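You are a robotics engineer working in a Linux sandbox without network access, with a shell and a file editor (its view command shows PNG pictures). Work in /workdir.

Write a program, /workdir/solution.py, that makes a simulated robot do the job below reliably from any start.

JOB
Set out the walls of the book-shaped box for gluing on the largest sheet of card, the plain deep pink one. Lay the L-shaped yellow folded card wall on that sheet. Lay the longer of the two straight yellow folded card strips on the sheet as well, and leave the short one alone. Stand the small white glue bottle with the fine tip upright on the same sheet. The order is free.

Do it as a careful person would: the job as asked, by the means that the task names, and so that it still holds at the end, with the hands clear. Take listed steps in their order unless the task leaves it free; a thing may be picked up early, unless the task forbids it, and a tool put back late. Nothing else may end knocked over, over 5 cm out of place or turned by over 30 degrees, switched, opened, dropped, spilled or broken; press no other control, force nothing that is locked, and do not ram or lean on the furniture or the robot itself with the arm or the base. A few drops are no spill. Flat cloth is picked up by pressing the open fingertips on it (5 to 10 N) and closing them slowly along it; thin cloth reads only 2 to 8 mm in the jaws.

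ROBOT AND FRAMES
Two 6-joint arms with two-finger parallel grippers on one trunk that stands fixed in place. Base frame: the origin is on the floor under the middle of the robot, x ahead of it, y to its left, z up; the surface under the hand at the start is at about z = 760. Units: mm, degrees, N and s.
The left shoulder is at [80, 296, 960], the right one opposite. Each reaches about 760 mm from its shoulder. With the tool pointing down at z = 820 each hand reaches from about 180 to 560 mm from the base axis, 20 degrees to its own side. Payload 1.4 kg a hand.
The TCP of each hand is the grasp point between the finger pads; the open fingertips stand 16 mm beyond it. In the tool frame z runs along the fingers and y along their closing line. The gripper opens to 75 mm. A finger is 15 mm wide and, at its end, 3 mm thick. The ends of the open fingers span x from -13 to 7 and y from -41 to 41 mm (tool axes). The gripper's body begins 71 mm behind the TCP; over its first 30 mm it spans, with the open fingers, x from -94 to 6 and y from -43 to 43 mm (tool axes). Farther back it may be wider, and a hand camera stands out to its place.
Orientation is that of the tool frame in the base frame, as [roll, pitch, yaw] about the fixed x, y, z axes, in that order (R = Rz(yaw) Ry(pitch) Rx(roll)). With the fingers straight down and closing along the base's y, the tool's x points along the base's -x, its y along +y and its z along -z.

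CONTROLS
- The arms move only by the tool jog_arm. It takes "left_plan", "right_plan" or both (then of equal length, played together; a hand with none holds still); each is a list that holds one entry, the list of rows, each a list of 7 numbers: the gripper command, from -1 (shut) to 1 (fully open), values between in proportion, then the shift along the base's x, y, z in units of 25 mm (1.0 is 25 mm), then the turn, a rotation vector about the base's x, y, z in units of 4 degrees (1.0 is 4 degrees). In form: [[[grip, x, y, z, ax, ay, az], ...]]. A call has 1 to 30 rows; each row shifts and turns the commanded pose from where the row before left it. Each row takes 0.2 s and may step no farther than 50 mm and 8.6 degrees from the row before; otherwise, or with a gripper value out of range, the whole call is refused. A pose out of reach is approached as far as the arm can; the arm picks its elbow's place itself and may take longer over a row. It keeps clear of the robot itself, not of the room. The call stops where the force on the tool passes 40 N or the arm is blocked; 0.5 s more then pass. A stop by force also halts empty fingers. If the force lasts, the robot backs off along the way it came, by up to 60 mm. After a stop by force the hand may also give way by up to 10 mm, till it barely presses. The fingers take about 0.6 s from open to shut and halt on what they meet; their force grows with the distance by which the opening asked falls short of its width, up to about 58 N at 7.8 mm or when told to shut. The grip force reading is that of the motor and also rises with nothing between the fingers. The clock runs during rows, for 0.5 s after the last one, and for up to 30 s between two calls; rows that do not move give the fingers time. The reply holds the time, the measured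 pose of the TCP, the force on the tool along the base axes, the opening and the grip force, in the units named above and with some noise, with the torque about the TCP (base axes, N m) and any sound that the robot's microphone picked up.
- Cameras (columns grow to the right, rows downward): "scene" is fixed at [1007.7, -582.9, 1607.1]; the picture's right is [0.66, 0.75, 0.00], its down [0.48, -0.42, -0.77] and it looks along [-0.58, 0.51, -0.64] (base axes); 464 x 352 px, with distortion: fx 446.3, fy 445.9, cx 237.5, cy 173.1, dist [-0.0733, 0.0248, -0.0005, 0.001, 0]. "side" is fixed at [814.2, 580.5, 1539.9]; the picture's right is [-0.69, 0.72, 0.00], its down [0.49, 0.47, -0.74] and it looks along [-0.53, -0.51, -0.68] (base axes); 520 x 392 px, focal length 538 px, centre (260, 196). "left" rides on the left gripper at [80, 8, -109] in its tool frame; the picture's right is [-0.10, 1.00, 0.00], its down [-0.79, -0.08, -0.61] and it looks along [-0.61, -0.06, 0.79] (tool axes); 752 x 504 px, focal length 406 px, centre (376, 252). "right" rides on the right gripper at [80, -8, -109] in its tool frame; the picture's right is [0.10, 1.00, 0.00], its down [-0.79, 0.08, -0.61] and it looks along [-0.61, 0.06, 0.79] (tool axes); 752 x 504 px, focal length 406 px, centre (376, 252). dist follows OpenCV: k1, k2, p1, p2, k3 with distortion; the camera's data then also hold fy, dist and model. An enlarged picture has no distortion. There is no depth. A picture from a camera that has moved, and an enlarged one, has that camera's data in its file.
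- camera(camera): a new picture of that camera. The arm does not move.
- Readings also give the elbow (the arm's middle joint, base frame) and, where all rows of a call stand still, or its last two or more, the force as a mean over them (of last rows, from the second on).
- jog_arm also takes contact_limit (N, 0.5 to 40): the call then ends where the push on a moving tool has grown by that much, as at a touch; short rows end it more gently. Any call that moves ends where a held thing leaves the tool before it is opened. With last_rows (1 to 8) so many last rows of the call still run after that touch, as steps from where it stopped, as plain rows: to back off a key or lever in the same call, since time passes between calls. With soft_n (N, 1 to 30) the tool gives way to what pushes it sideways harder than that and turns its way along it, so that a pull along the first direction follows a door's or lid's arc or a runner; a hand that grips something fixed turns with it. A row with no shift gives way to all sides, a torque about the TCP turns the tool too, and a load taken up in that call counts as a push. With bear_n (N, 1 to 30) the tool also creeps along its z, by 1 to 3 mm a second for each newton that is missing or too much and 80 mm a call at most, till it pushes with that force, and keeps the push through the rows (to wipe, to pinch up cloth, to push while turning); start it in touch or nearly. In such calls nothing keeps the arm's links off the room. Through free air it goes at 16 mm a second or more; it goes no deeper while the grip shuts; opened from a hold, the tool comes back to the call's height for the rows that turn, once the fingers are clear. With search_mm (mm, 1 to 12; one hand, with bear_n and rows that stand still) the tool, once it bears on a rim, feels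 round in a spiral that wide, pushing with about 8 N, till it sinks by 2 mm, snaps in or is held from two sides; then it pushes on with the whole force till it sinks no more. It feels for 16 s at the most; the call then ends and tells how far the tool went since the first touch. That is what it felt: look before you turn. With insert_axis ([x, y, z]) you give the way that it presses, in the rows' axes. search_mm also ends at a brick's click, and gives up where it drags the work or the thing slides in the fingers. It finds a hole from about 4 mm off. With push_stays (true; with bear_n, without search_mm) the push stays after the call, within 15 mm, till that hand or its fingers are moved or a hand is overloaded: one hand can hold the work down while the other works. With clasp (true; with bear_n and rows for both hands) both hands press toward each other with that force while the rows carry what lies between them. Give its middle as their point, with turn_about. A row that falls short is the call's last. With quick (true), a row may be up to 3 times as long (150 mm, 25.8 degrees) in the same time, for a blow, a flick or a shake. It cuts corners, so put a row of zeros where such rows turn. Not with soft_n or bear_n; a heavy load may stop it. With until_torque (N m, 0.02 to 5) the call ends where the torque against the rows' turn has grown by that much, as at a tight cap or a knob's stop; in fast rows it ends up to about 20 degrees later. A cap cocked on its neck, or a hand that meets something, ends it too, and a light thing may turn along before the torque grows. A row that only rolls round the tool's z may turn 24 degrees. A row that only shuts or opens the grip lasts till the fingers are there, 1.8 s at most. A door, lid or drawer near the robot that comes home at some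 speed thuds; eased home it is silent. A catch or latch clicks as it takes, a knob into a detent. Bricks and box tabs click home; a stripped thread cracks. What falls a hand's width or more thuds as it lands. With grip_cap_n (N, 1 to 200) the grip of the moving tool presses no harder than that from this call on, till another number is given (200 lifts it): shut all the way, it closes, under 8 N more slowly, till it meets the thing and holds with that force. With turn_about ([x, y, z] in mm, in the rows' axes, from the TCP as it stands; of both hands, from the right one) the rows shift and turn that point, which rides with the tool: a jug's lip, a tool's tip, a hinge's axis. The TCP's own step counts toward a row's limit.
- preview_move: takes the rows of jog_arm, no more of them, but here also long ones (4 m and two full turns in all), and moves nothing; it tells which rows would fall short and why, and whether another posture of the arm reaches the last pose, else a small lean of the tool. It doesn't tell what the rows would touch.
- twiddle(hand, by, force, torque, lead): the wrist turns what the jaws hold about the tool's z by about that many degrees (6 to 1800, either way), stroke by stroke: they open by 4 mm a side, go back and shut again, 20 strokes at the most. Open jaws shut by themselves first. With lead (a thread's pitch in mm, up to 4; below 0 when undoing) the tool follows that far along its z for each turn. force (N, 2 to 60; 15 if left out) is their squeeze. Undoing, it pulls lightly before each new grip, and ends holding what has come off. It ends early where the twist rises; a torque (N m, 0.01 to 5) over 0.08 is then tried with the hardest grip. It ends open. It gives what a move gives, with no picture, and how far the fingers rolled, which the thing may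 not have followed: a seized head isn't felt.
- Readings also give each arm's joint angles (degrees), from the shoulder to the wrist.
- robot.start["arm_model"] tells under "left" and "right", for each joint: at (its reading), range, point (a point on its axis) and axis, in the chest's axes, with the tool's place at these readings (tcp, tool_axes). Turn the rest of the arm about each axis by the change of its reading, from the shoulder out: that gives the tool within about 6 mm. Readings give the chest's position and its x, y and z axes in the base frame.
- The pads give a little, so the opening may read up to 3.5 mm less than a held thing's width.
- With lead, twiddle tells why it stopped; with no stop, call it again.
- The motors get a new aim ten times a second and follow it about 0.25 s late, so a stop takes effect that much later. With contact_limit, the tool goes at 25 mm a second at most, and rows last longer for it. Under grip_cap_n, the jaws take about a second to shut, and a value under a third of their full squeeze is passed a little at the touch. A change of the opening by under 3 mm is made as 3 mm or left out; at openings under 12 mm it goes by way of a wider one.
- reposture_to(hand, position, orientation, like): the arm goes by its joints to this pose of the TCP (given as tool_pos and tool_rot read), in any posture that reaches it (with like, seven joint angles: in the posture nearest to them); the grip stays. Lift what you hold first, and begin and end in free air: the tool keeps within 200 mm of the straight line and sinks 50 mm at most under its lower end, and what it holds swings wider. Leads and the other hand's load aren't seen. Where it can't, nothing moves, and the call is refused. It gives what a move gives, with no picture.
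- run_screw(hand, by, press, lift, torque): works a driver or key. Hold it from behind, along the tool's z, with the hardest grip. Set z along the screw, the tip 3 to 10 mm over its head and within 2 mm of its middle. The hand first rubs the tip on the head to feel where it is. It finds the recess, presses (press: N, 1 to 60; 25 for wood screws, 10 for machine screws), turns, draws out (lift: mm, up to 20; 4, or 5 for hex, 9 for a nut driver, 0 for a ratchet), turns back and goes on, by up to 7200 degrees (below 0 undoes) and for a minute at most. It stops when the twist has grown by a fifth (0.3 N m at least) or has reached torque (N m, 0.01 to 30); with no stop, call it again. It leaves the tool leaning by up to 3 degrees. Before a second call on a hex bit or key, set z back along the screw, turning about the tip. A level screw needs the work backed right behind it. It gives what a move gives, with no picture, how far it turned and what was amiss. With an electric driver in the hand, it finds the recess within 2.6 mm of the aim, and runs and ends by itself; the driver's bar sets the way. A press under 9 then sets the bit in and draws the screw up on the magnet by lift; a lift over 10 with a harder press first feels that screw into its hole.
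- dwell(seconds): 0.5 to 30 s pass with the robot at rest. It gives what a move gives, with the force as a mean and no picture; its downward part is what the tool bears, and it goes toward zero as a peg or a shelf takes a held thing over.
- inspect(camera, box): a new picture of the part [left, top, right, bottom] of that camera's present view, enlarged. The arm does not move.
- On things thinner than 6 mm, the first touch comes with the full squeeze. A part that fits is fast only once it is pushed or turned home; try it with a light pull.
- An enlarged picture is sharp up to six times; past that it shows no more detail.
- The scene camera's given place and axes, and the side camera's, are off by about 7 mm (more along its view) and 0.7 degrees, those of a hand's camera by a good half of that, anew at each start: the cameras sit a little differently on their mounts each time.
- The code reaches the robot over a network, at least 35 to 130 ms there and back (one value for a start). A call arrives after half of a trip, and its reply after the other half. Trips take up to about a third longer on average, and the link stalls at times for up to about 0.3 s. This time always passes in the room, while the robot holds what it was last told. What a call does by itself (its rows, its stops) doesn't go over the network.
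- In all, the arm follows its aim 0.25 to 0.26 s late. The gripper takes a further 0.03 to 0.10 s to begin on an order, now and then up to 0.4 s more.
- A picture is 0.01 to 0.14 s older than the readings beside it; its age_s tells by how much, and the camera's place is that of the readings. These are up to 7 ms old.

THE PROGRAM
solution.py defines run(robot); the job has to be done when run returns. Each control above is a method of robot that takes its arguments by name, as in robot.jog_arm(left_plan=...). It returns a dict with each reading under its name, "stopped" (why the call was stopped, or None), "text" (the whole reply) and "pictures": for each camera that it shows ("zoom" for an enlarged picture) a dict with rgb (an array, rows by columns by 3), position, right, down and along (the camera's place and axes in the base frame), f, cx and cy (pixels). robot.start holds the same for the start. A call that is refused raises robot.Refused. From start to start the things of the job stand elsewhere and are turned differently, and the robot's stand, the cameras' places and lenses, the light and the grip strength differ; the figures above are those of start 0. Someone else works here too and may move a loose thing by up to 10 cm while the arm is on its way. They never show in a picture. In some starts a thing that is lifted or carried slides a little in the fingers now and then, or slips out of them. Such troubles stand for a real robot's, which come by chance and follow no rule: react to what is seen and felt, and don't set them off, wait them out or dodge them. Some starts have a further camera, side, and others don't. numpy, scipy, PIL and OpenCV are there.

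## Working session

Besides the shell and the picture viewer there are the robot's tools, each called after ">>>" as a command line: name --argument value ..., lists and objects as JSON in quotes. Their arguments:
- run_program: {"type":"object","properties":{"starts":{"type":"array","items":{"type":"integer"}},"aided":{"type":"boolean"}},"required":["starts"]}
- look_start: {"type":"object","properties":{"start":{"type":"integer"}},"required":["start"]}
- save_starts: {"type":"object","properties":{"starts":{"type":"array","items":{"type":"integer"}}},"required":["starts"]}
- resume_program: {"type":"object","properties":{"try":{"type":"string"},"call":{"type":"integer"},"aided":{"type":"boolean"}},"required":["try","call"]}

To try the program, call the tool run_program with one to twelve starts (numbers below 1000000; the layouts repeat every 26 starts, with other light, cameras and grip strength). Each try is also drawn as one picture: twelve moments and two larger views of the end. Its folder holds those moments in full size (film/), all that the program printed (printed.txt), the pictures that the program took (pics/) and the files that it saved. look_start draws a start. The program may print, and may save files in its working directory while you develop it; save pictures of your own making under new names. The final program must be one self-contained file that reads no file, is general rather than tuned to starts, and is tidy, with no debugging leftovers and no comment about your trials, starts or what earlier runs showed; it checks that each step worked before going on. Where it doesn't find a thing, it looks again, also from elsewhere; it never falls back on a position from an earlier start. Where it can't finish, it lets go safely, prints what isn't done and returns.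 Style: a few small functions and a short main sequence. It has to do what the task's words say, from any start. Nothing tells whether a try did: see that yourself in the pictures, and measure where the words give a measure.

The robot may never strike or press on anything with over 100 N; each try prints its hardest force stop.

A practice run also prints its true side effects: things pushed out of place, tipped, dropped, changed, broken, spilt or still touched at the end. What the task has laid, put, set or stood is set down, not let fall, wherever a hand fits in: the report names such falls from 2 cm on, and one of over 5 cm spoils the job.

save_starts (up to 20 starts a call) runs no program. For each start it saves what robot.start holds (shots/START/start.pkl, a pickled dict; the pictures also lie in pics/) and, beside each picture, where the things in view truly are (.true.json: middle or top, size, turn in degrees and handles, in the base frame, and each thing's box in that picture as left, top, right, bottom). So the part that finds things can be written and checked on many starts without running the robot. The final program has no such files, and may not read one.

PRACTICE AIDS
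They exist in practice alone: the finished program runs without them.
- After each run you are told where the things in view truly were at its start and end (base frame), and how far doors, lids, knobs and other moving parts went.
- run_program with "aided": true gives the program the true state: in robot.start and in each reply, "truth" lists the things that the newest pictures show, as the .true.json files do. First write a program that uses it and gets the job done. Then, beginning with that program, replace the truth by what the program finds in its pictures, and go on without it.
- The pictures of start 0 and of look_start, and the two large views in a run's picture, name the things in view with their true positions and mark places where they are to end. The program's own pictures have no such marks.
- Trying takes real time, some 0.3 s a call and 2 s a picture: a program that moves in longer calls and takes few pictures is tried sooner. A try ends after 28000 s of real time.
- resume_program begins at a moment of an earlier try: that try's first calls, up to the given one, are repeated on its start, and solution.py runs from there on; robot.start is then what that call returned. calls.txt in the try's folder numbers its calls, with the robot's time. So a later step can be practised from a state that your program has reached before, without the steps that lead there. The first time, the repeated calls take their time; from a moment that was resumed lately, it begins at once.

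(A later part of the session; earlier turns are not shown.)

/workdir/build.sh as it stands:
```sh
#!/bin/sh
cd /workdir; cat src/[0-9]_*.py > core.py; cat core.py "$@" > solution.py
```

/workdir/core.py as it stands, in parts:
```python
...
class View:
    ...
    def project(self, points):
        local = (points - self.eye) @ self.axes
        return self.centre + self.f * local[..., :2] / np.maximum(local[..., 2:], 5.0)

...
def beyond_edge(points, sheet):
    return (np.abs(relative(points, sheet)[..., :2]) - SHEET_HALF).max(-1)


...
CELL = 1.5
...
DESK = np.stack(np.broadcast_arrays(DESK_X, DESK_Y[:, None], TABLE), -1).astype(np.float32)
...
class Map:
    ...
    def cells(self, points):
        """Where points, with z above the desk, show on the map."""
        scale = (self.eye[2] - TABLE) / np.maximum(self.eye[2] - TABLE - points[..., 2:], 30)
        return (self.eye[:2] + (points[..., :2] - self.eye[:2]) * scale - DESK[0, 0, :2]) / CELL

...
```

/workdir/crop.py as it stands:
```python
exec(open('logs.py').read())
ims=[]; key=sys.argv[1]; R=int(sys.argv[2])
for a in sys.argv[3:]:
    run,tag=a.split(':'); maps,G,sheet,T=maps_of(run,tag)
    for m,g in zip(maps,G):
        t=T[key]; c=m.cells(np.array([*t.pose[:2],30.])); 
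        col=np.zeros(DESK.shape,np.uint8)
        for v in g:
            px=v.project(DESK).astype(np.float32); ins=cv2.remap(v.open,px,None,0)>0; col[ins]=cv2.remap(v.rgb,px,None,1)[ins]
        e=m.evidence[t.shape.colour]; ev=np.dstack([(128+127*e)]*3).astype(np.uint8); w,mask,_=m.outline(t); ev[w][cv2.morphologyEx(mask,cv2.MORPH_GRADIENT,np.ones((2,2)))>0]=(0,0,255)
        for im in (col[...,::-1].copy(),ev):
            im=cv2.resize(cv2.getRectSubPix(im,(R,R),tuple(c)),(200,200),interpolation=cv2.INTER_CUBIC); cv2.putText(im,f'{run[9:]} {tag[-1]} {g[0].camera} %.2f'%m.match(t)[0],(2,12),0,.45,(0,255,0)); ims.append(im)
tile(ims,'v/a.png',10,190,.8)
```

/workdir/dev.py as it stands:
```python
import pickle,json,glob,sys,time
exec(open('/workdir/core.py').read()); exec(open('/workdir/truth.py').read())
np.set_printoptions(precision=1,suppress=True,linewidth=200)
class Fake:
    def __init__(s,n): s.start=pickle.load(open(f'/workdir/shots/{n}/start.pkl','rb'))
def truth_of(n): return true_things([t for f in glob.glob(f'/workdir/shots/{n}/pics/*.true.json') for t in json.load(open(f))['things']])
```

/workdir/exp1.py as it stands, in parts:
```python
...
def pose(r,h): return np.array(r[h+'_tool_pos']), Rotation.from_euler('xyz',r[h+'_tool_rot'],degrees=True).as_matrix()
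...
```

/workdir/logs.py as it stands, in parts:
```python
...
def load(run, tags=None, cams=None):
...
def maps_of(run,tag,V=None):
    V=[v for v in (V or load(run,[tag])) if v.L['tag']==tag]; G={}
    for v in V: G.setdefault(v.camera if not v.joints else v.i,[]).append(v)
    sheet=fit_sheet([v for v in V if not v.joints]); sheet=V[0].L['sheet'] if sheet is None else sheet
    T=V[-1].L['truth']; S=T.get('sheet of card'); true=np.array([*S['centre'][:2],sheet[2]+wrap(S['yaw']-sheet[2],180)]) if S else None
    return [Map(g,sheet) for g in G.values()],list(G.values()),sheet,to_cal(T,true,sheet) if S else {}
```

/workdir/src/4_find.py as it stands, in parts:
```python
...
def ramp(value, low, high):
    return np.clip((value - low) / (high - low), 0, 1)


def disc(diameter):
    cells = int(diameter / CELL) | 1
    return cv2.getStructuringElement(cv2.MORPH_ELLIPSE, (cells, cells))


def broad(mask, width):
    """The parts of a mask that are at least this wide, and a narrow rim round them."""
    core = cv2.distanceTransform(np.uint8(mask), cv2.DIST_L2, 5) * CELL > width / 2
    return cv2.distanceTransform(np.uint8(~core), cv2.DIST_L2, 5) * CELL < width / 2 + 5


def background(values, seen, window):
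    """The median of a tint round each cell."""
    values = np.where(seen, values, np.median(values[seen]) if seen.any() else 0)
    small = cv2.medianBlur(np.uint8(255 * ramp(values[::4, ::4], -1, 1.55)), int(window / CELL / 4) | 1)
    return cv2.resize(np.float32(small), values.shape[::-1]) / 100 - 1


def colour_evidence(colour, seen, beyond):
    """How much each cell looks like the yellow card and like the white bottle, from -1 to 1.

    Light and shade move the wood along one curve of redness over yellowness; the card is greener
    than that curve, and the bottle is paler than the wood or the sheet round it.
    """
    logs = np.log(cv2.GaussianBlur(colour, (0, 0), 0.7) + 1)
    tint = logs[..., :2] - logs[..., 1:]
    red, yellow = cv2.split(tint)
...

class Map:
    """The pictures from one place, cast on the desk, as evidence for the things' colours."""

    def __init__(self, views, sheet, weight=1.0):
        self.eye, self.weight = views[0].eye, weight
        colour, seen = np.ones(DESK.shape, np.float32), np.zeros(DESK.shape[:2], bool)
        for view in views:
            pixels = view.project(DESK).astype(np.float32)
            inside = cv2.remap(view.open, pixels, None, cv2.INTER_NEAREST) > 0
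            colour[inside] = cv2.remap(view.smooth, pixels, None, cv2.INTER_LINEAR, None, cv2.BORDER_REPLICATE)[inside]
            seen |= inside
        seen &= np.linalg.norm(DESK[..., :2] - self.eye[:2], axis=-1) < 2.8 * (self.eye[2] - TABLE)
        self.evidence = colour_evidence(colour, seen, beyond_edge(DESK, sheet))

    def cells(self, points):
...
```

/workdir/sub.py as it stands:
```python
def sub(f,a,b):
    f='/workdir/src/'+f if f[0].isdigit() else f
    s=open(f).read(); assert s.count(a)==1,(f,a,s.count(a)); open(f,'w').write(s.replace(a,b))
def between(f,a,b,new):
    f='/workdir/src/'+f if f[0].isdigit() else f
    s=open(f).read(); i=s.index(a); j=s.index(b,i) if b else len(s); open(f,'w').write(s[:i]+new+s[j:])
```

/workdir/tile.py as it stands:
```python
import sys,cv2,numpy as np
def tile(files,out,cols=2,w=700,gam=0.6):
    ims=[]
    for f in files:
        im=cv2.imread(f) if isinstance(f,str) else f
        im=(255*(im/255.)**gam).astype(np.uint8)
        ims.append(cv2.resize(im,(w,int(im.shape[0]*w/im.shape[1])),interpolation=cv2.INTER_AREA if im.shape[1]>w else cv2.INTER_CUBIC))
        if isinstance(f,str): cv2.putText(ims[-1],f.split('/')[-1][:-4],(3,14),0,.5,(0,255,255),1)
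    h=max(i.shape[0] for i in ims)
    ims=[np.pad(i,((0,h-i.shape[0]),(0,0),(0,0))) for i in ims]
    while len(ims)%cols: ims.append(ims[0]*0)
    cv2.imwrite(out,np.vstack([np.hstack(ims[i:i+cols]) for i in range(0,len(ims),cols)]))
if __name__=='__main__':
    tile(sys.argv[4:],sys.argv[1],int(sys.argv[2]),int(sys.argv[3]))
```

View /workdir/v/a.png

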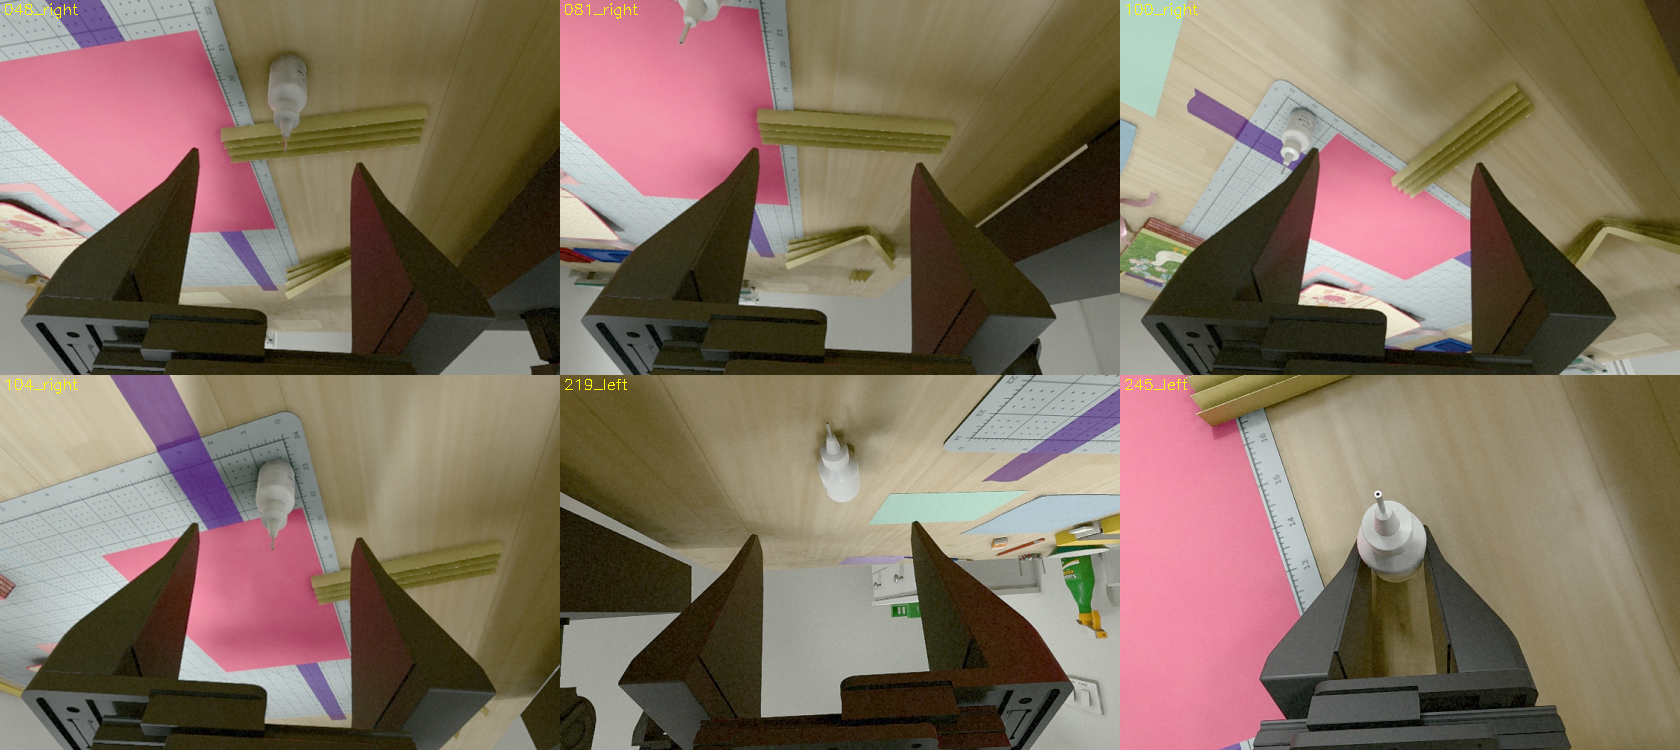

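```bash
cd /workdir; cat logs.py; cat > t.py <<'EOF'
exec(open('logs.py').read())
ims=[]
for a in sys.argv[1:]:
    run,tag=a.split(':'); maps,G,sheet,T=maps_of(run,tag)
    for m,g in zip(maps,G):
        t=T['bottle']; c=m.cells(np.array([*t.pose[:2],30.])); R=110
        col=np.ones(DESK.shape,np.float32)
        for v in g:
            px=v.project(DESK).astype(np.float32); ins=cv2.remap(v.open,px,None,0)>0; col[ins]=cv2.remap(v.smooth,px,None,1)[ins]
        logs=np.log(cv2.GaussianBlur(col,(0,0),.7)+1); red=logs[...,0]-logs[...,1]; yel=logs[...,1]-logs[...,2]
        for im in (col[...,::-1], 128+red*1000, 128+yel*1000, 128+127*m.evidence['white']):
            im=im.clip(0,255).astype(np.uint8); im=im if im.ndim==3 else np.dstack([im]*3)
            im=cv2.resize(cv2.getRectSubPix(im,(R,R),tuple(c)),(220,220),interpolation=cv2.INTER_CUBIC); cv2.putText(im,f'{run[9:]} {tag[-1]} {g[0].camera}',(2,12),0,.45,(0,255,0)); ims.append(im)
tile(ims,'v/a.png',8,220,1)
EOF
python t.py 011_start208:survey1 "011_start208:move1 bottle"
```

```text
exec(open('/workdir/dev.py').read())
from tile import tile
def load(run, tags=None, cams=None):
    out=[]
    for i,L in enumerate(pickle.load(open(f'/workdir/runs/{run}/log.pkl','rb'))):
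        if tags and not any(L['tag'].startswith(t) for t in tags): continue
        if cams and L['camera'] not in cams: continue
        if L['picture']['rgb'].ndim<3: L['picture']['rgb']=cv2.imdecode(L['picture']['rgb'],1)
        v=View(L['camera'],L['picture']); v.joints=L['joints']; v.tool=L.get('reading'); v.eye,v.axes=L['eye'],L['axes']
        h,w=v.rgb.shape[:2]; v.open=np.unpackbits(L['open'])[:h*w].reshape(h,w).copy()
        v.L=L; v.i=i; v.zoomed='dist' not in L['picture'] and (v.camera=='scene' or v.f>650)
        out.append(v)
    return out
RUNS=['006_start6','007_start15','007_start16','007_start20','007_start25']

def recal(run):
    """re-run the calibration on a log; returns rig, views, sheet, true sheet"""
    import os
    V=load(run); rig=Rig(Fake(0)); C=[v for v in V if v.L['tag']=='calib']
    cams=list(dict.fromkeys(v.camera for v in C)); rig.first={c:[v for v in C if v.camera==c][0] for c in cams}; rig.mounts={c:np.zeros(6) for c in cams}; rig.fixed=[c for c in cams if c not in rig.arms]
    S=C[-1].L['truth']['sheet of card']; true=np.array([*S['centre'][:2],S['yaw']])
    f=f'/workdir/runs/{run}/recal.pkl'
    if os.path.exists(f):
        sheet,off,o,rig.mounts=pickle.load(open(f,'rb'))
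        for a,x in zip(rig.arms.values(),o): a.offsets=x
    else:
        U=[v for v in C if v is not rig.first[v.camera] and (v.zoomed or v.joints and v.tool[0][0]>200)]
        for v in V: rig.aim(v)
        sheet=fit_sheet([v for v in U if v.zoomed]); t=time.time()
        sheet,off=adjust(rig,U,sheet); print('adjust %.1fs'%(time.time()-t))
        pickle.dump((sheet,off,[a.offsets for a in rig.arms.values()],rig.mounts),open(f,'wb'))
    for v in V: rig.aim(v)
    rig.off=off
    return rig,V,sheet,true
def to_cal(truth,true,sheet):
    out={}
    for k,t in true_things(truth.values()).items():
        pose=t if k=='sheet' else t.pose
        pose=np.array([*placed(relative(pose[:2],true),sheet),pose[2]-true[2]+sheet[2]])
        out[k]=pose if k=='sheet' else Thing(t.shape,pose)
    return out
def show(m,things,label=''):
    c,w=m.evidence['card'],m.evidence['white']
    im=np.zeros(DESK.shape,np.float32)+np.minimum(c,0)[...,None]*-50
    im+=np.maximum(c,0)[...,None]*(0,220,220)+np.maximum(w,0)[...,None]*(255,255,255)+((w>-.3)&(w<=0)&(c<0))[...,None]*(70,0,0)
    im=im.clip(0,255).astype(np.uint8)
    for t,col in things:
        win,mask,_=m.outline(t); im[win][cv2.morphologyEx(mask,cv2.MORPH_GRADIENT,np.ones((2,2)))>0]=col
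    im=np.ascontiguousarray(im.transpose(1,0,2)[::-1,::-1]); cv2.putText(im,label,(3,30),0,1,(0,255,0),2); return im
def err(t,T): 
    d=relative(t.pose[:2],T.pose) if len(t.shape.turns)<3 else t.pose[:2]-T.pose[:2]
    return np.array([*d,wrap(t.pose[2]-T.pose[2],360/len(t.shape.turns)) if len(t.shape.turns)<3 else 0])
def maps_of(run,tag,V=None):
    V=[v for v in (V or load(run,[tag])) if v.L['tag']==tag]; G={}
    for v in V: G.setdefault(v.camera if not v.joints else v.i,[]).append(v)
    sheet=fit_sheet([v for v in V if not v.joints]); sheet=V[0].L['sheet'] if sheet is None else sheet
    T=V[-1].L['truth']; S=T.get('sheet of card'); true=np.array([*S['centre'][:2],sheet[2]+wrap(S['yaw']-sheet[2],180)]) if S else None
    return [Map(g,sheet) for g in G.values()],list(G.values()),sheet,to_cal(T,true,sheet) if S else {}
```

View /workdir/v/a.png

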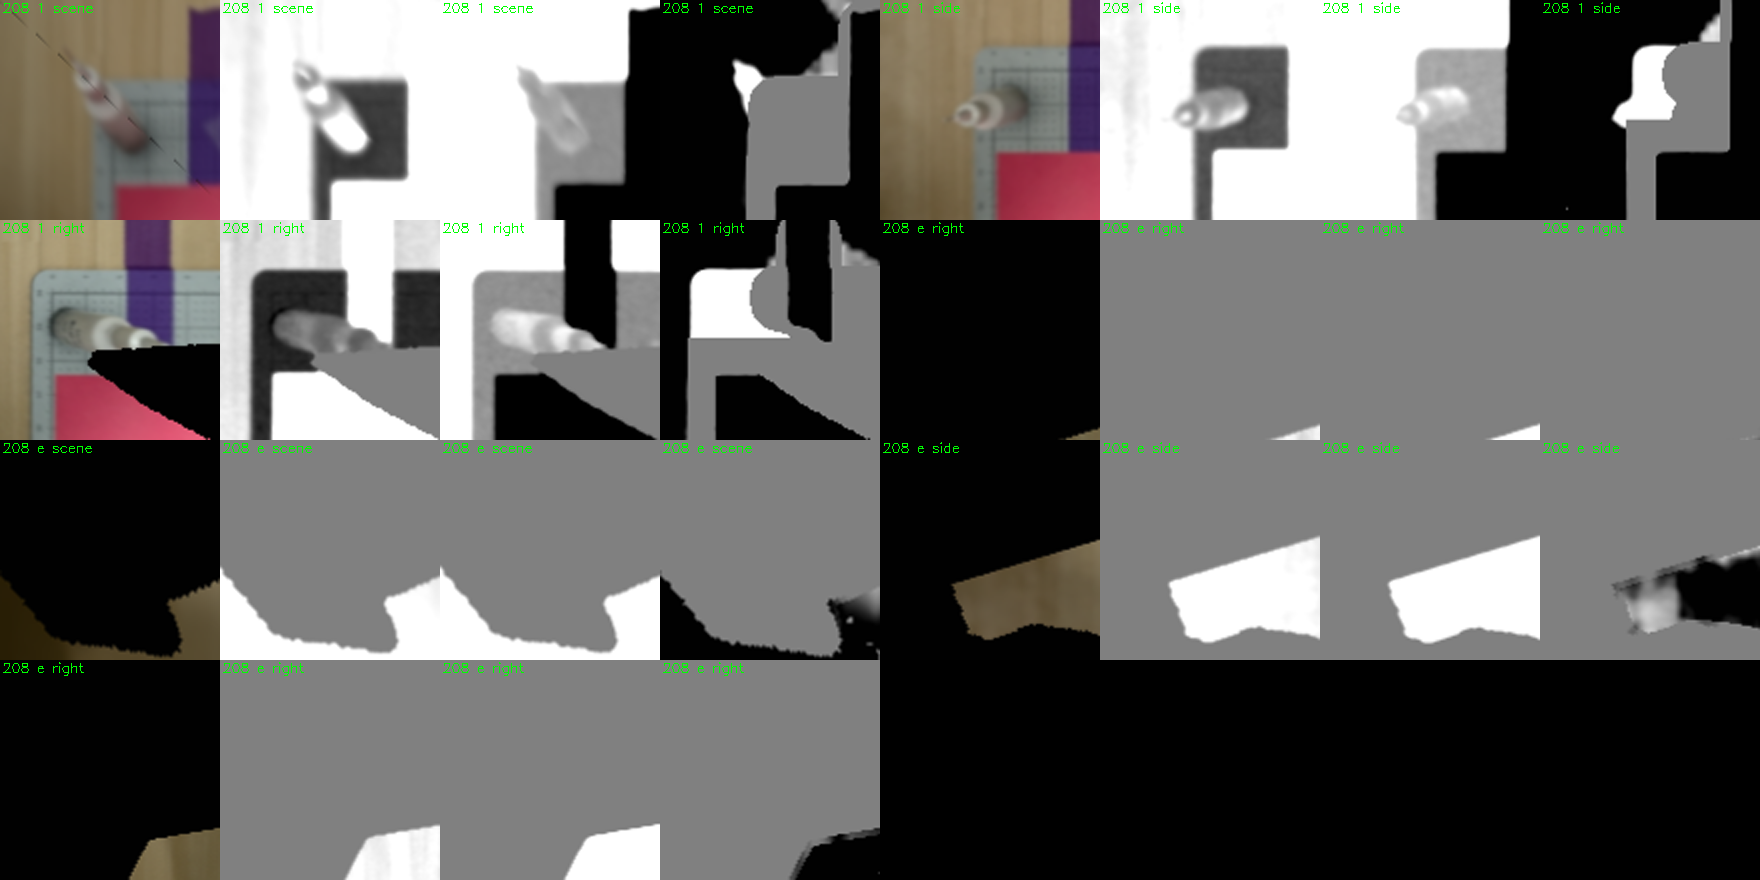

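```bash
cd /workdir; ls runs | tr '\n' ' '; cat ts.sh; cat tsurv.py; cat > t.py <<'EOF'
exec(open('logs.py').read())
import os
ims=[]
for run in sys.argv[1:]:
    V=load(run,['survey0','calib']); S=[v for v in V if v.L['tag']=='survey0']; sheet=S[0].L['sheet']
    G=[[v for v in S if v.camera==c] for c in ('scene','side')]
    M=load(run,['move0','move1'],['left','right']); G+=[[M[0]]]
    for g in G:
        col=np.ones(DESK.shape,np.float32)
        for v in g:
            px=v.project(DESK).astype(np.float32); ins=cv2.remap(v.open,px,None,0)>0; col[ins]=cv2.remap(v.smooth,px,None,1)[ins]
        logs=np.log(cv2.GaussianBlur(col,(0,0),.7)+1); red=logs[...,0]-logs[...,1]; yel=logs[...,1]-logs[...,2]
        b=beyond_edge(DESK,sheet); ring=(b>4)&(b<40)&(col.max(-1)>14)&(np.hypot(red,yel)<.25)
        m=np.median(red[ring]) if ring.any() else 0
        im=(128+(red-m)*1500).clip(0,255).astype(np.uint8); im=np.dstack([im]*3); im[np.hypot(red,yel)>.36]//=np.uint8([3,1,3]); im[col.max(-1)<14]=(60,0,0)
        c=(sheet[:2]+(-60,50)-DESK[0,0,:2])/CELL
        im=cv2.resize(cv2.getRectSubPix(im,(330,460),tuple(c)),(200,280),interpolation=cv2.INTER_AREA); cv2.putText(im,f'{run[9:]} {g[0].camera} %.2f %.2f'%(m,np.median(yel[ring]) if ring.any() else 0),(2,12),0,.45,(0,0,255)); ims.append(im)
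tile(ims,'v/a.png',9,200,1)
EOF
python t.py $(ls runs | grep -E '^(010|011)' | head -12)
```

```text
003_start0 004_start1 004_start21 004_start27 005_start1 005_start21 006_start6 007_start15 007_start16 007_start20 007_start25 008_start0 008_start19 008_start2 008_start20 009_start103 009_start104 009_start105 009_start106 009_start107 009_start108 009_start109 009_start110 009_start111 009_start112 009_start113 009_start114 010_start129 010_start130 010_start137 010_start141 010_start142 010_start143 010_start144 010_start147 010_start148 010_start152 011_start201 011_start208 011_start209 011_start213 011_start222 #!/bin/bash
# replay surveys in two processes
w=$1; shift; a=(); b=(); i=0; for r in "$@"; do if ((i++%2)); then b+=($r); else a+=($r); fi; done
OMP_NUM_THREADS=1 python tsurv.py $w ${a[@]} > /tmp/a.txt & OMP_NUM_THREADS=1 python tsurv.py $w ${b[@]} > /tmp/b.txt; wait; cat /tmp/a.txt /tmp/b.txt
exec(open('logs.py').read())
import os
KEY = {'L': 'wall', 'l': 'strip', 'g': 'bottle','s':'short'}
for run in sys.argv[2:]:
    V=load(run,['survey'])
    for tag in dict.fromkeys(v.L['tag'] for v in V):
        if sys.argv[1]!='all' and tag not in sys.argv[1]: continue
        maps,G,sheet,T=maps_of(run,tag,V); nf=sum(not g[0].joints for g in G)
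        sure,doubt=find(maps[:nf]); line=''
        for t in sure+doubt:
            k=KEY[t.shape.name[0]]; s=any(t is x for x in sure); rest=[m.without(apart(sure,[t]),t.shape.colour) for m in maps[:nf]]
            sc=' '.join('%.2f'%m.match(t)[0] for m in rest)
            if k=='short': line+=f'| short {sc} y{t.pose[1]:.0f} '; continue
            e=err(t,T[k]); e[2]=wrap(e[2],180) if k=='strip' else e[2]
            line+=f"| {k[0]}{'' if s else '?'}{'*' if t.shape is LEANING_STRIP or t.shape is FALLEN_BOTTLE else ''} {sc} {e.round() if abs(e).max()>5 else ''}"
        print(run[4:],tag[-1],line)
```

View /workdir/v/a.png

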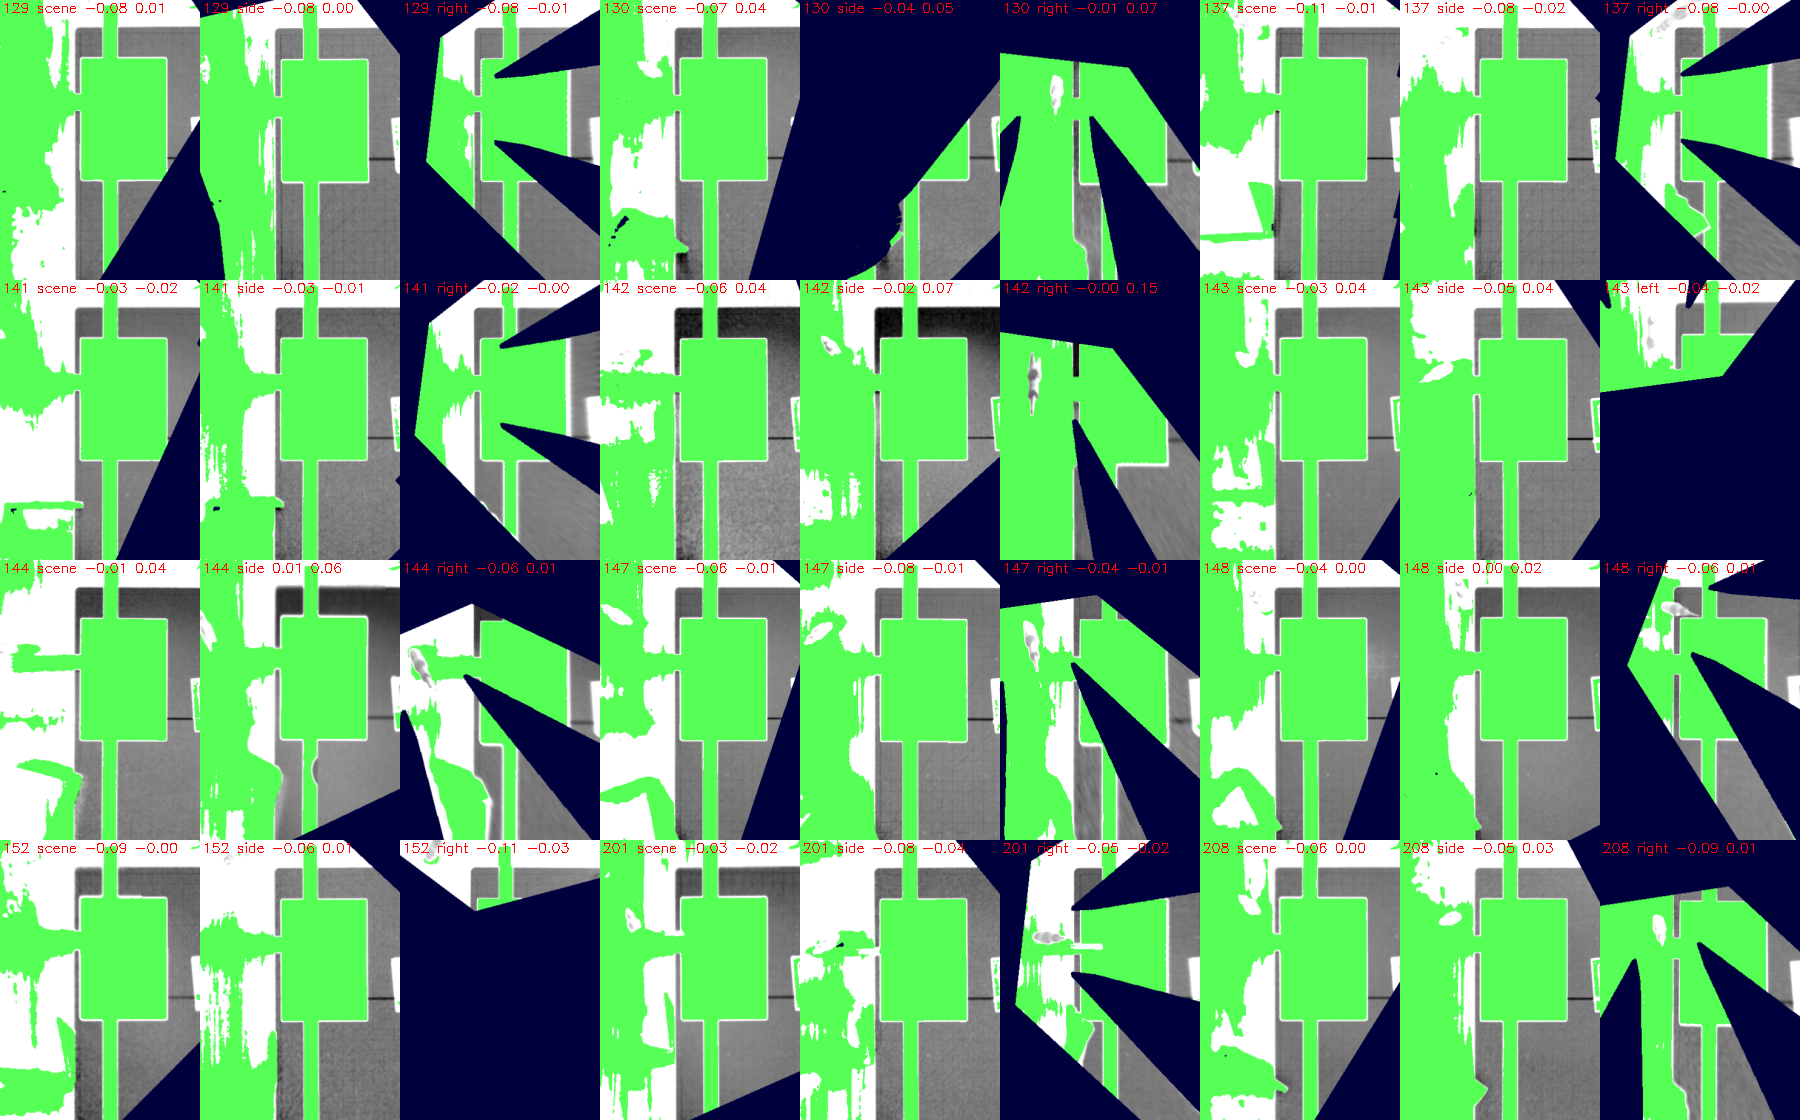

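```bash
cd /workdir; cat sub.py; cp -r src /tmp/src_before_mat; ./build.sh; (time ./ts.sh all $(ls runs | grep -E '^(008|009|011)') ) > /tmp/before.txt 2>&1; tail -4 /tmp/before.txt; wc -l /tmp/before.txt
```

```text
def sub(f,a,b):
    f='/workdir/src/'+f if f[0].isdigit() else f
    s=open(f).read(); assert s.count(a)==1,(f,a,s.count(a)); open(f,'w').write(s.replace(a,b))
def between(f,a,b,new):
    f='/workdir/src/'+f if f[0].isdigit() else f
    s=open(f).read(); i=s.index(a); j=s.index(b,i) if b else len(s); open(f,'w').write(s[:i]+new+s[j:])

real	2m13.431s
user	3m58.185s
sys	0m2.861s
104 /tmp/before.txt
```

```bash
cd /workdir; cat > t.py <<'EOF'
from sub import *
between('4_find.py','def colour_evidence','class Map', '''def greenness(tint, seen, beyond):
    """Light and shade move the wood along one curve of redness over yellowness; the card is greener."""
    red, yellow = cv2.split(tint)
    depth = 1 - np.exp(-yellow)
    green = 0.62 * depth - 0.33 * depth**2 - red
    wood = seen & (beyond > 25) & (yellow > 0.12) & (yellow < 0.9) & (red > 0.03) & (red < 0.35)
    return green - np.median(green[wood]) if wood.any() else green


def card_evidence(tint, seen, beyond):
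    """How much each cell looks like the yellow card, from -1 to 1."""
    yellow, green = tint[..., 1], greenness(tint, seen, beyond)
    on_desk = ramp(green, 0.012, 0.04) * ramp(yellow, 0.2, 0.3)
    on_sheet = np.maximum(ramp(yellow, 0.2, 0.32), ramp(green, -0.03, 0.02) * ramp(yellow, 0.08, 0.18))
    card = np.where(beyond < 12, on_sheet, on_desk * ~broad((on_desk > 0.3) | ~seen, 95))
    return np.maximum(2 * card - 1, ramp(yellow, 0.7, 1.2) - 1)


def white_evidence(tint, seen, beyond):
    """The same for the bottle: it is paler than the wood and the sheet, and redder than the grey mat."""
    (red, yellow), green = cv2.split(tint), greenness(tint, seen, beyond)
    strength = np.linalg.norm(tint, axis=-1)
    inside, rim = seen & (beyond < -4), seen & (np.abs(beyond - 9) < 5) & (strength < 0.2) & (red < 0.06)
    under = cv2.morphologyEx(np.where(seen, red, 1), cv2.MORPH_OPEN, disc(45))
    mat = under < (np.median(red[rim]) + 0.035 if rim.any() else -1)
    foreign = (beyond > 0) & (mat | (yellow < 0.08) | (np.abs(green) > 0.035) & (yellow < 0.25) | (red > 0.4))
    wood = ~broad(foreign | ~seen, 40) & (beyond > 24)
    behind = np.stack([background(channel, wood, 75) for channel in (red, yellow)], -1)
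    depth = np.linalg.norm(behind, axis=-1)
    pale = ramp(strength - 0.3 * depth, 0.36, 0.22)
    on_wood = pale * ramp((tint * behind).sum(-1) / np.maximum(depth, 0.1) ** 2, 0.85, 0.5)
    on_sheet = ramp(red / max(np.percentile(red[inside], 75) if inside.any() else 0, 0.3), 0.7, 0.45)
    on_mat = pale * ramp(red - under, 0.03, 0.06)
    return 2 * np.select([inside, wood, mat], [on_sheet, on_wood, on_mat], pale / 2) - 1


''')
sub('4_find.py','''        self.evidence = colour_evidence(colour, seen, beyond_edge(DESK, sheet))
''','''        logs, beyond = np.log(cv2.GaussianBlur(colour, (0, 0), 0.7) + 1), beyond_edge(DESK, sheet)
        card, white = (judge(logs[..., :2] - logs[..., 1:], seen, beyond) for judge in (card_evidence, white_evidence))
        white *= (card < -0.4) | (white > 0) & (beyond > 12)
        seen &= colour.max(-1) > 14
        self.evidence = {"card": np.float32(card * seen), "white": np.float32(white * seen)}
''')
EOF
python t.py; ./build.sh; python crop.py bottle 110 011_start208:survey1 010_start142:survey0 011_start201:survey1 011_start201:survey2 009_start103:survey0 009_start104:survey1 009_start105:survey0  009_start106:survey0 009_start107:survey0 2>&1 | tail -3
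```

```text
    t=T[key]; c=m.cells(np.array([*t.pose[:2],30.]));
      ~^^^^^
KeyError: 'bottle'
```

```bash
cd /workdir; python crop.py bottle 110 011_start208:survey1 011_start201:survey1 011_start201:survey2 009_start103:survey0 009_start104:survey1 009_start105:survey0  009_start106:survey0 009_start107:survey0 009_start108:survey1 2>&1 | tail -3
```

```text
    return _nx.concatenate(arrs, 0, dtype=dtype, casting=casting)
           ~~~~~~~~~~~~~~~^^^^^^^^^^^^^^^^^^^^^^^^^^^^^^^^^^^^^^^
ValueError: need at least one array to concatenate
```

View /workdir/v/a.png

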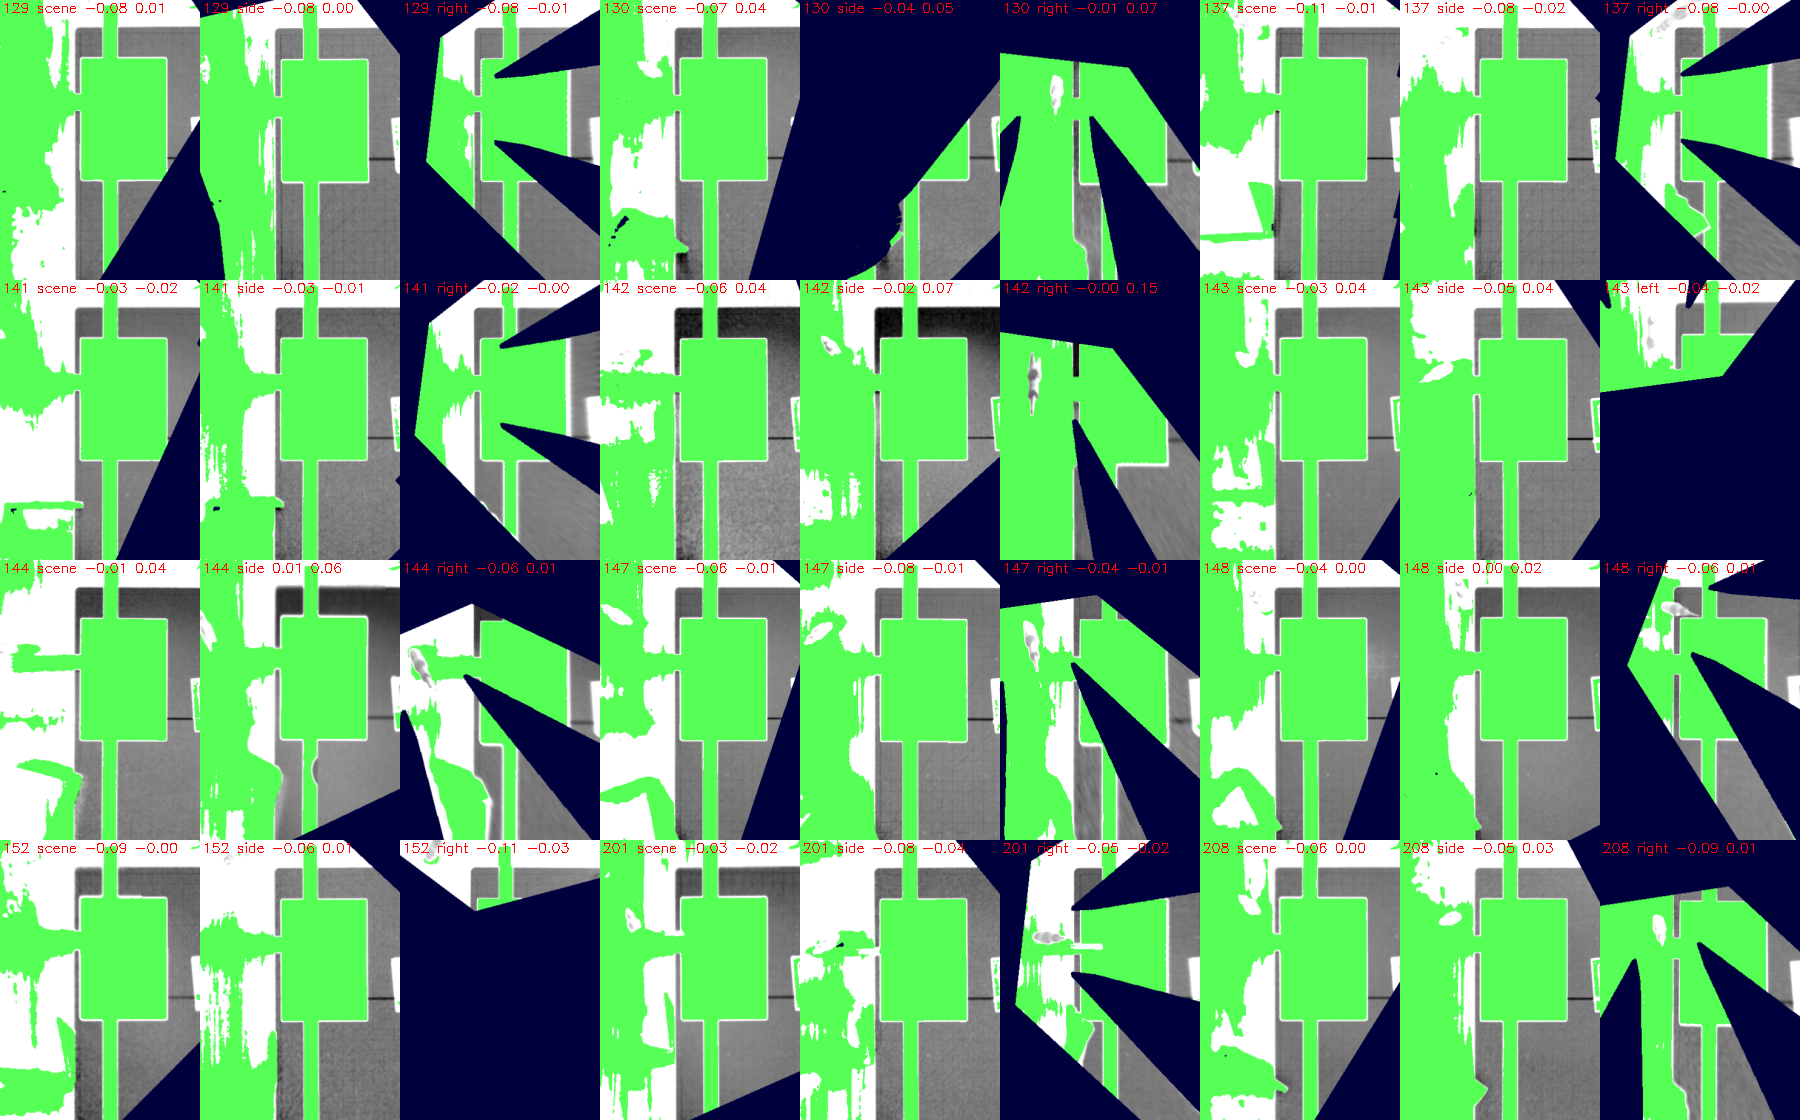

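```bash
cd /workdir; cat /tmp/before.txt | cut -c1-170 | head -60; python crop.py bottle 110 011_start208:survey1 011_start201:survey1 011_start201:survey2 009_start103:survey0 009_start104:survey2 009_start105:survey0  009_start106:survey0 009_start107:survey0 2>&1 | tail -3
```

```text
start0 0 | s 0.84 0.77 | w 0.69 0.56 | short 0.85 0.00 y661 | b 0.65 0.59 
start0 1 | s 0.86 0.76 | w 0.63 0.58 | short 0.83 0.00 y660 | b 0.76 0.43 
start0 2 | s 0.75 0.74 | w 0.71 0.60 | short 0.81 0.00 y659 | b 0.75 0.43 
start0 3 | s 0.77 0.75 | w 0.70 0.71 | short 0.82 0.00 y659 | b 0.73 0.44 
start2 0 | s 0.89 0.87 | short 0.91 0.00 y653 | w 0.39 0.47 | b 0.82 0.79 
start2 1 | w 0.51 0.61 | short 0.90 0.00 y653 | s 0.75 0.72 | b 0.82 0.79 
start2 2 | w 0.79 0.73 | s 0.77 0.75 | short 0.90 0.00 y651 | b 0.83 0.80 
start2 3 | w 0.79 0.73 | s 0.78 0.75 | short 0.90 0.00 y653 | b 0.79 0.59 
start105 0 | s 0.94 0.84 | w 0.73 0.76 | short 0.28 0.90 y544 | b 0.60 0.55 
start105 1 | s 0.95 0.84 | w 0.74 0.75 | short 0.27 0.90 y544 | b 0.72 0.55 
start105 2 | w 0.73 0.76 | short 0.28 0.90 y544 | s 0.71 0.73 | b 0.72 0.55 
start105 3 | w 0.79 0.82 | short 0.27 0.91 y544 | s 0.72 0.74 | b 0.73 0.55 
start107 0 | s 0.72 0.86 | w 0.62 0.72 | short 0.00 0.91 y599 | b 0.61 0.35 
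start107 1 | s 0.72 0.88 | w 0.56 0.71 | short 0.00 0.90 y599 | b? 0.03 0.84 
start107 2 | s 0.72 0.87 | w 0.85 0.83 | short 0.00 0.92 y599 | b? 0.05 0.84 
start107 3 | w 0.84 0.82 | s 0.72 0.90 | short 0.00 0.91 y601 | b? 0.06 0.81 
start109 0 | s 0.88 0.74 | w 0.63 0.72 | short 0.00 0.88 y503 | b 0.55 0.75 
start109 1 | s 0.86 0.92 | w 0.67 0.72 | short 0.00 0.87 y505 | b 0.62 0.84 
start109 2 | w 0.61 0.70 | s 0.72 0.78 | short 0.00 0.87 y503 | b 0.64 0.84 
start109 3 | w 0.83 0.74 | s 0.72 0.79 | short 0.00 0.88 y505 | b 0.65 0.83 
start111 0 | s 0.82 0.88 | short 0.86 0.82 y541 | w 0.81 0.79 | b 0.54 0.46 
start111 1 | short 0.86 0.83 y542 | w 0.85 0.73 | s 0.75 0.80 | b 0.52 0.46 
start113 0 | s 0.92 0.78 | w 0.74 0.63 | short 0.89 0.00 y497 | b 0.55 0.58 
start113 1 | w 0.80 0.71 | s 0.78 0.68 | short 0.88 0.00 y497 | b 0.55 0.59 
start113 2 | w 0.71 0.77 | s 0.80 0.68 | short 0.88 0.00 y497 | b 0.51 0.58 
start113 3 | w 0.71 0.77 | s 0.80 0.68 | short 0.87 0.00 y506 | b 0.75 0.74 
start201 0 | w 0.82 0.83 | short 0.00 0.89 y505 | s* 0.77 0.73 | b 0.45 0.51 
start201 1 | s 0.71 0.94 | w 0.84 0.81 | short 0.00 0.90 y503 | b 0.60 0.58 
start201 2 | s 0.73 0.95 | w 0.85 0.80 | short 0.00 0.90 y504 | b? 0.07 0.22 [ 7. 26.  0.]
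start201 3 | s 0.82 0.93 | w 0.84 0.82 | short 0.00 0.90 y505 | b 0.69 0.73 
start201 4 | s 0.82 0.94 | w 0.85 0.81 | short 0.00 0.90 y504 | b? 0.20 0.79 
start201 5 | w 0.84 0.86 | short 0.00 0.89 y505 | s 0.64 0.80 | b 0.22 0.79 
start201 6 | s 0.64 0.81 | short 0.00 0.89 y505 | w 0.64 0.71 | b 0.27 0.81 
start209 0 | s 0.89 0.88 | short 0.82 0.91 y548 | w 0.70 0.72 | b 0.50 0.69 
start209 1 | s 0.89 0.88 | short 0.82 0.91 y546 | w 0.69 0.71 | b 0.58 0.65 
start209 2 | s 0.89 0.88 | short 0.82 0.91 y546 | w 0.68 0.71 | b* 0.71 0.71 [ -8. -15.  64.]
start209 3 | s 0.89 0.88 | short 0.82 0.91 y546 | w 0.72 0.74 | b 0.72 0.87 
start209 4 | short 0.82 0.91 y546 | s 0.88 0.88 | w 0.68 0.71 | b 0.70 0.88 
start209 5 | short 0.82 0.91 y546 | w 0.72 0.77 | s 0.79 0.68 | b 0.69 0.87 
start209 6 | short 0.82 0.91 y546 | w 0.84 0.69 | s 0.80 0.69 | b 0.69 0.87 
start222 0 | s 0.83 0.93 | w 0.69 0.82 | short 0.14 0.87 y495 | b 0.43 0.51 
start222 1 | s 0.83 0.94 | w 0.71 0.80 | short 0.15 0.86 y494 | b 0.50 0.49 
start222 2 | s 0.77 0.94 | w 0.71 0.80 | short 0.14 0.87 y495 | b 0.40 0.83 
start222 3 | w 0.70 0.81 | s 0.74 0.78 | short 0.13 0.87 y496 | b 0.41 0.83 
start222 4 | w 0.80 0.79 | s 0.74 0.78 | short 0.14 0.87 y495 | b 0.41 0.82 
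start19 0 | w 0.84 0.90 | s* 0.78 0.92 | short 0.10 0.86 y495 | b 0.43 0.53 
start19 1 | s 0.82 0.95 | w 0.85 0.89 | short 0.11 0.85 y495 | b 0.47 0.85 
start19 2 | w 0.86 0.90 | s 0.72 0.81 | short 0.10 0.86 y495 | b 0.49 0.84 
start19 3 | w 0.78 0.78 | s 0.66 0.81 | short 0.10 0.85 y495 | b 0.51 0.87 
start20 0 | s 0.81 0.85 | short 0.53 0.87 y592 | w 0.71 0.61 | b 0.82 0.72 
start20 1 | short 0.52 0.88 y592 | w 0.70 0.58 | s 0.69 0.77 | b 0.82 0.70 
start20 2 | short 0.53 0.88 y592 | w 0.71 0.57 | s 0.69 0.77 | b? 0.08 0.80 
start20 3 | w 0.81 0.83 | short 0.52 0.88 y592 | s 0.69 0.78 | b? 0.08 0.78 
start104 0 | w 0.73 0.35 | s? 0.90 0.00 | b? 0.52 -0.01 
start104 1 | w 0.69 0.37 | s? 0.90 0.00 | b? 0.55 0.00 
start104 2 | w 0.72 0.36 | s? 0.90 0.00 | b? 0.55 0.00 
start104 3 | w 0.73 0.38 | s? 0.89 0.00 | b? 0.55 0.00 
start104 4 | w 0.70 0.36 | s? 0.90 0.00 | b? 0.55 0.00 
start104 5 | w 0.70 0.37 | s? 0.90 0.00 | b? 0.55 0.00 
start104 6 | w 0.72 0.38 | s? 0.90 0.00 | b? 0.55 0.00 
    return _nx.concatenate(arrs, 0, dtype=dtype, casting=casting)
           ~~~~~~~~~~~~~~~^^^^^^^^^^^^^^^^^^^^^^^^^^^^^^^^^^^^^^^
ValueError: need at least one array to concatenate
```

```bash
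cd /workdir; python crop.py bottle 110 011_start208:survey1 011_start201:survey1 011_start201:survey2 011_start201:survey4 009_start107:survey1 008_start20:survey2 009_start105:survey0  011_start222:survey1 011_start222:survey3 2>&1 | tail -3
```

```text
(no output)
```

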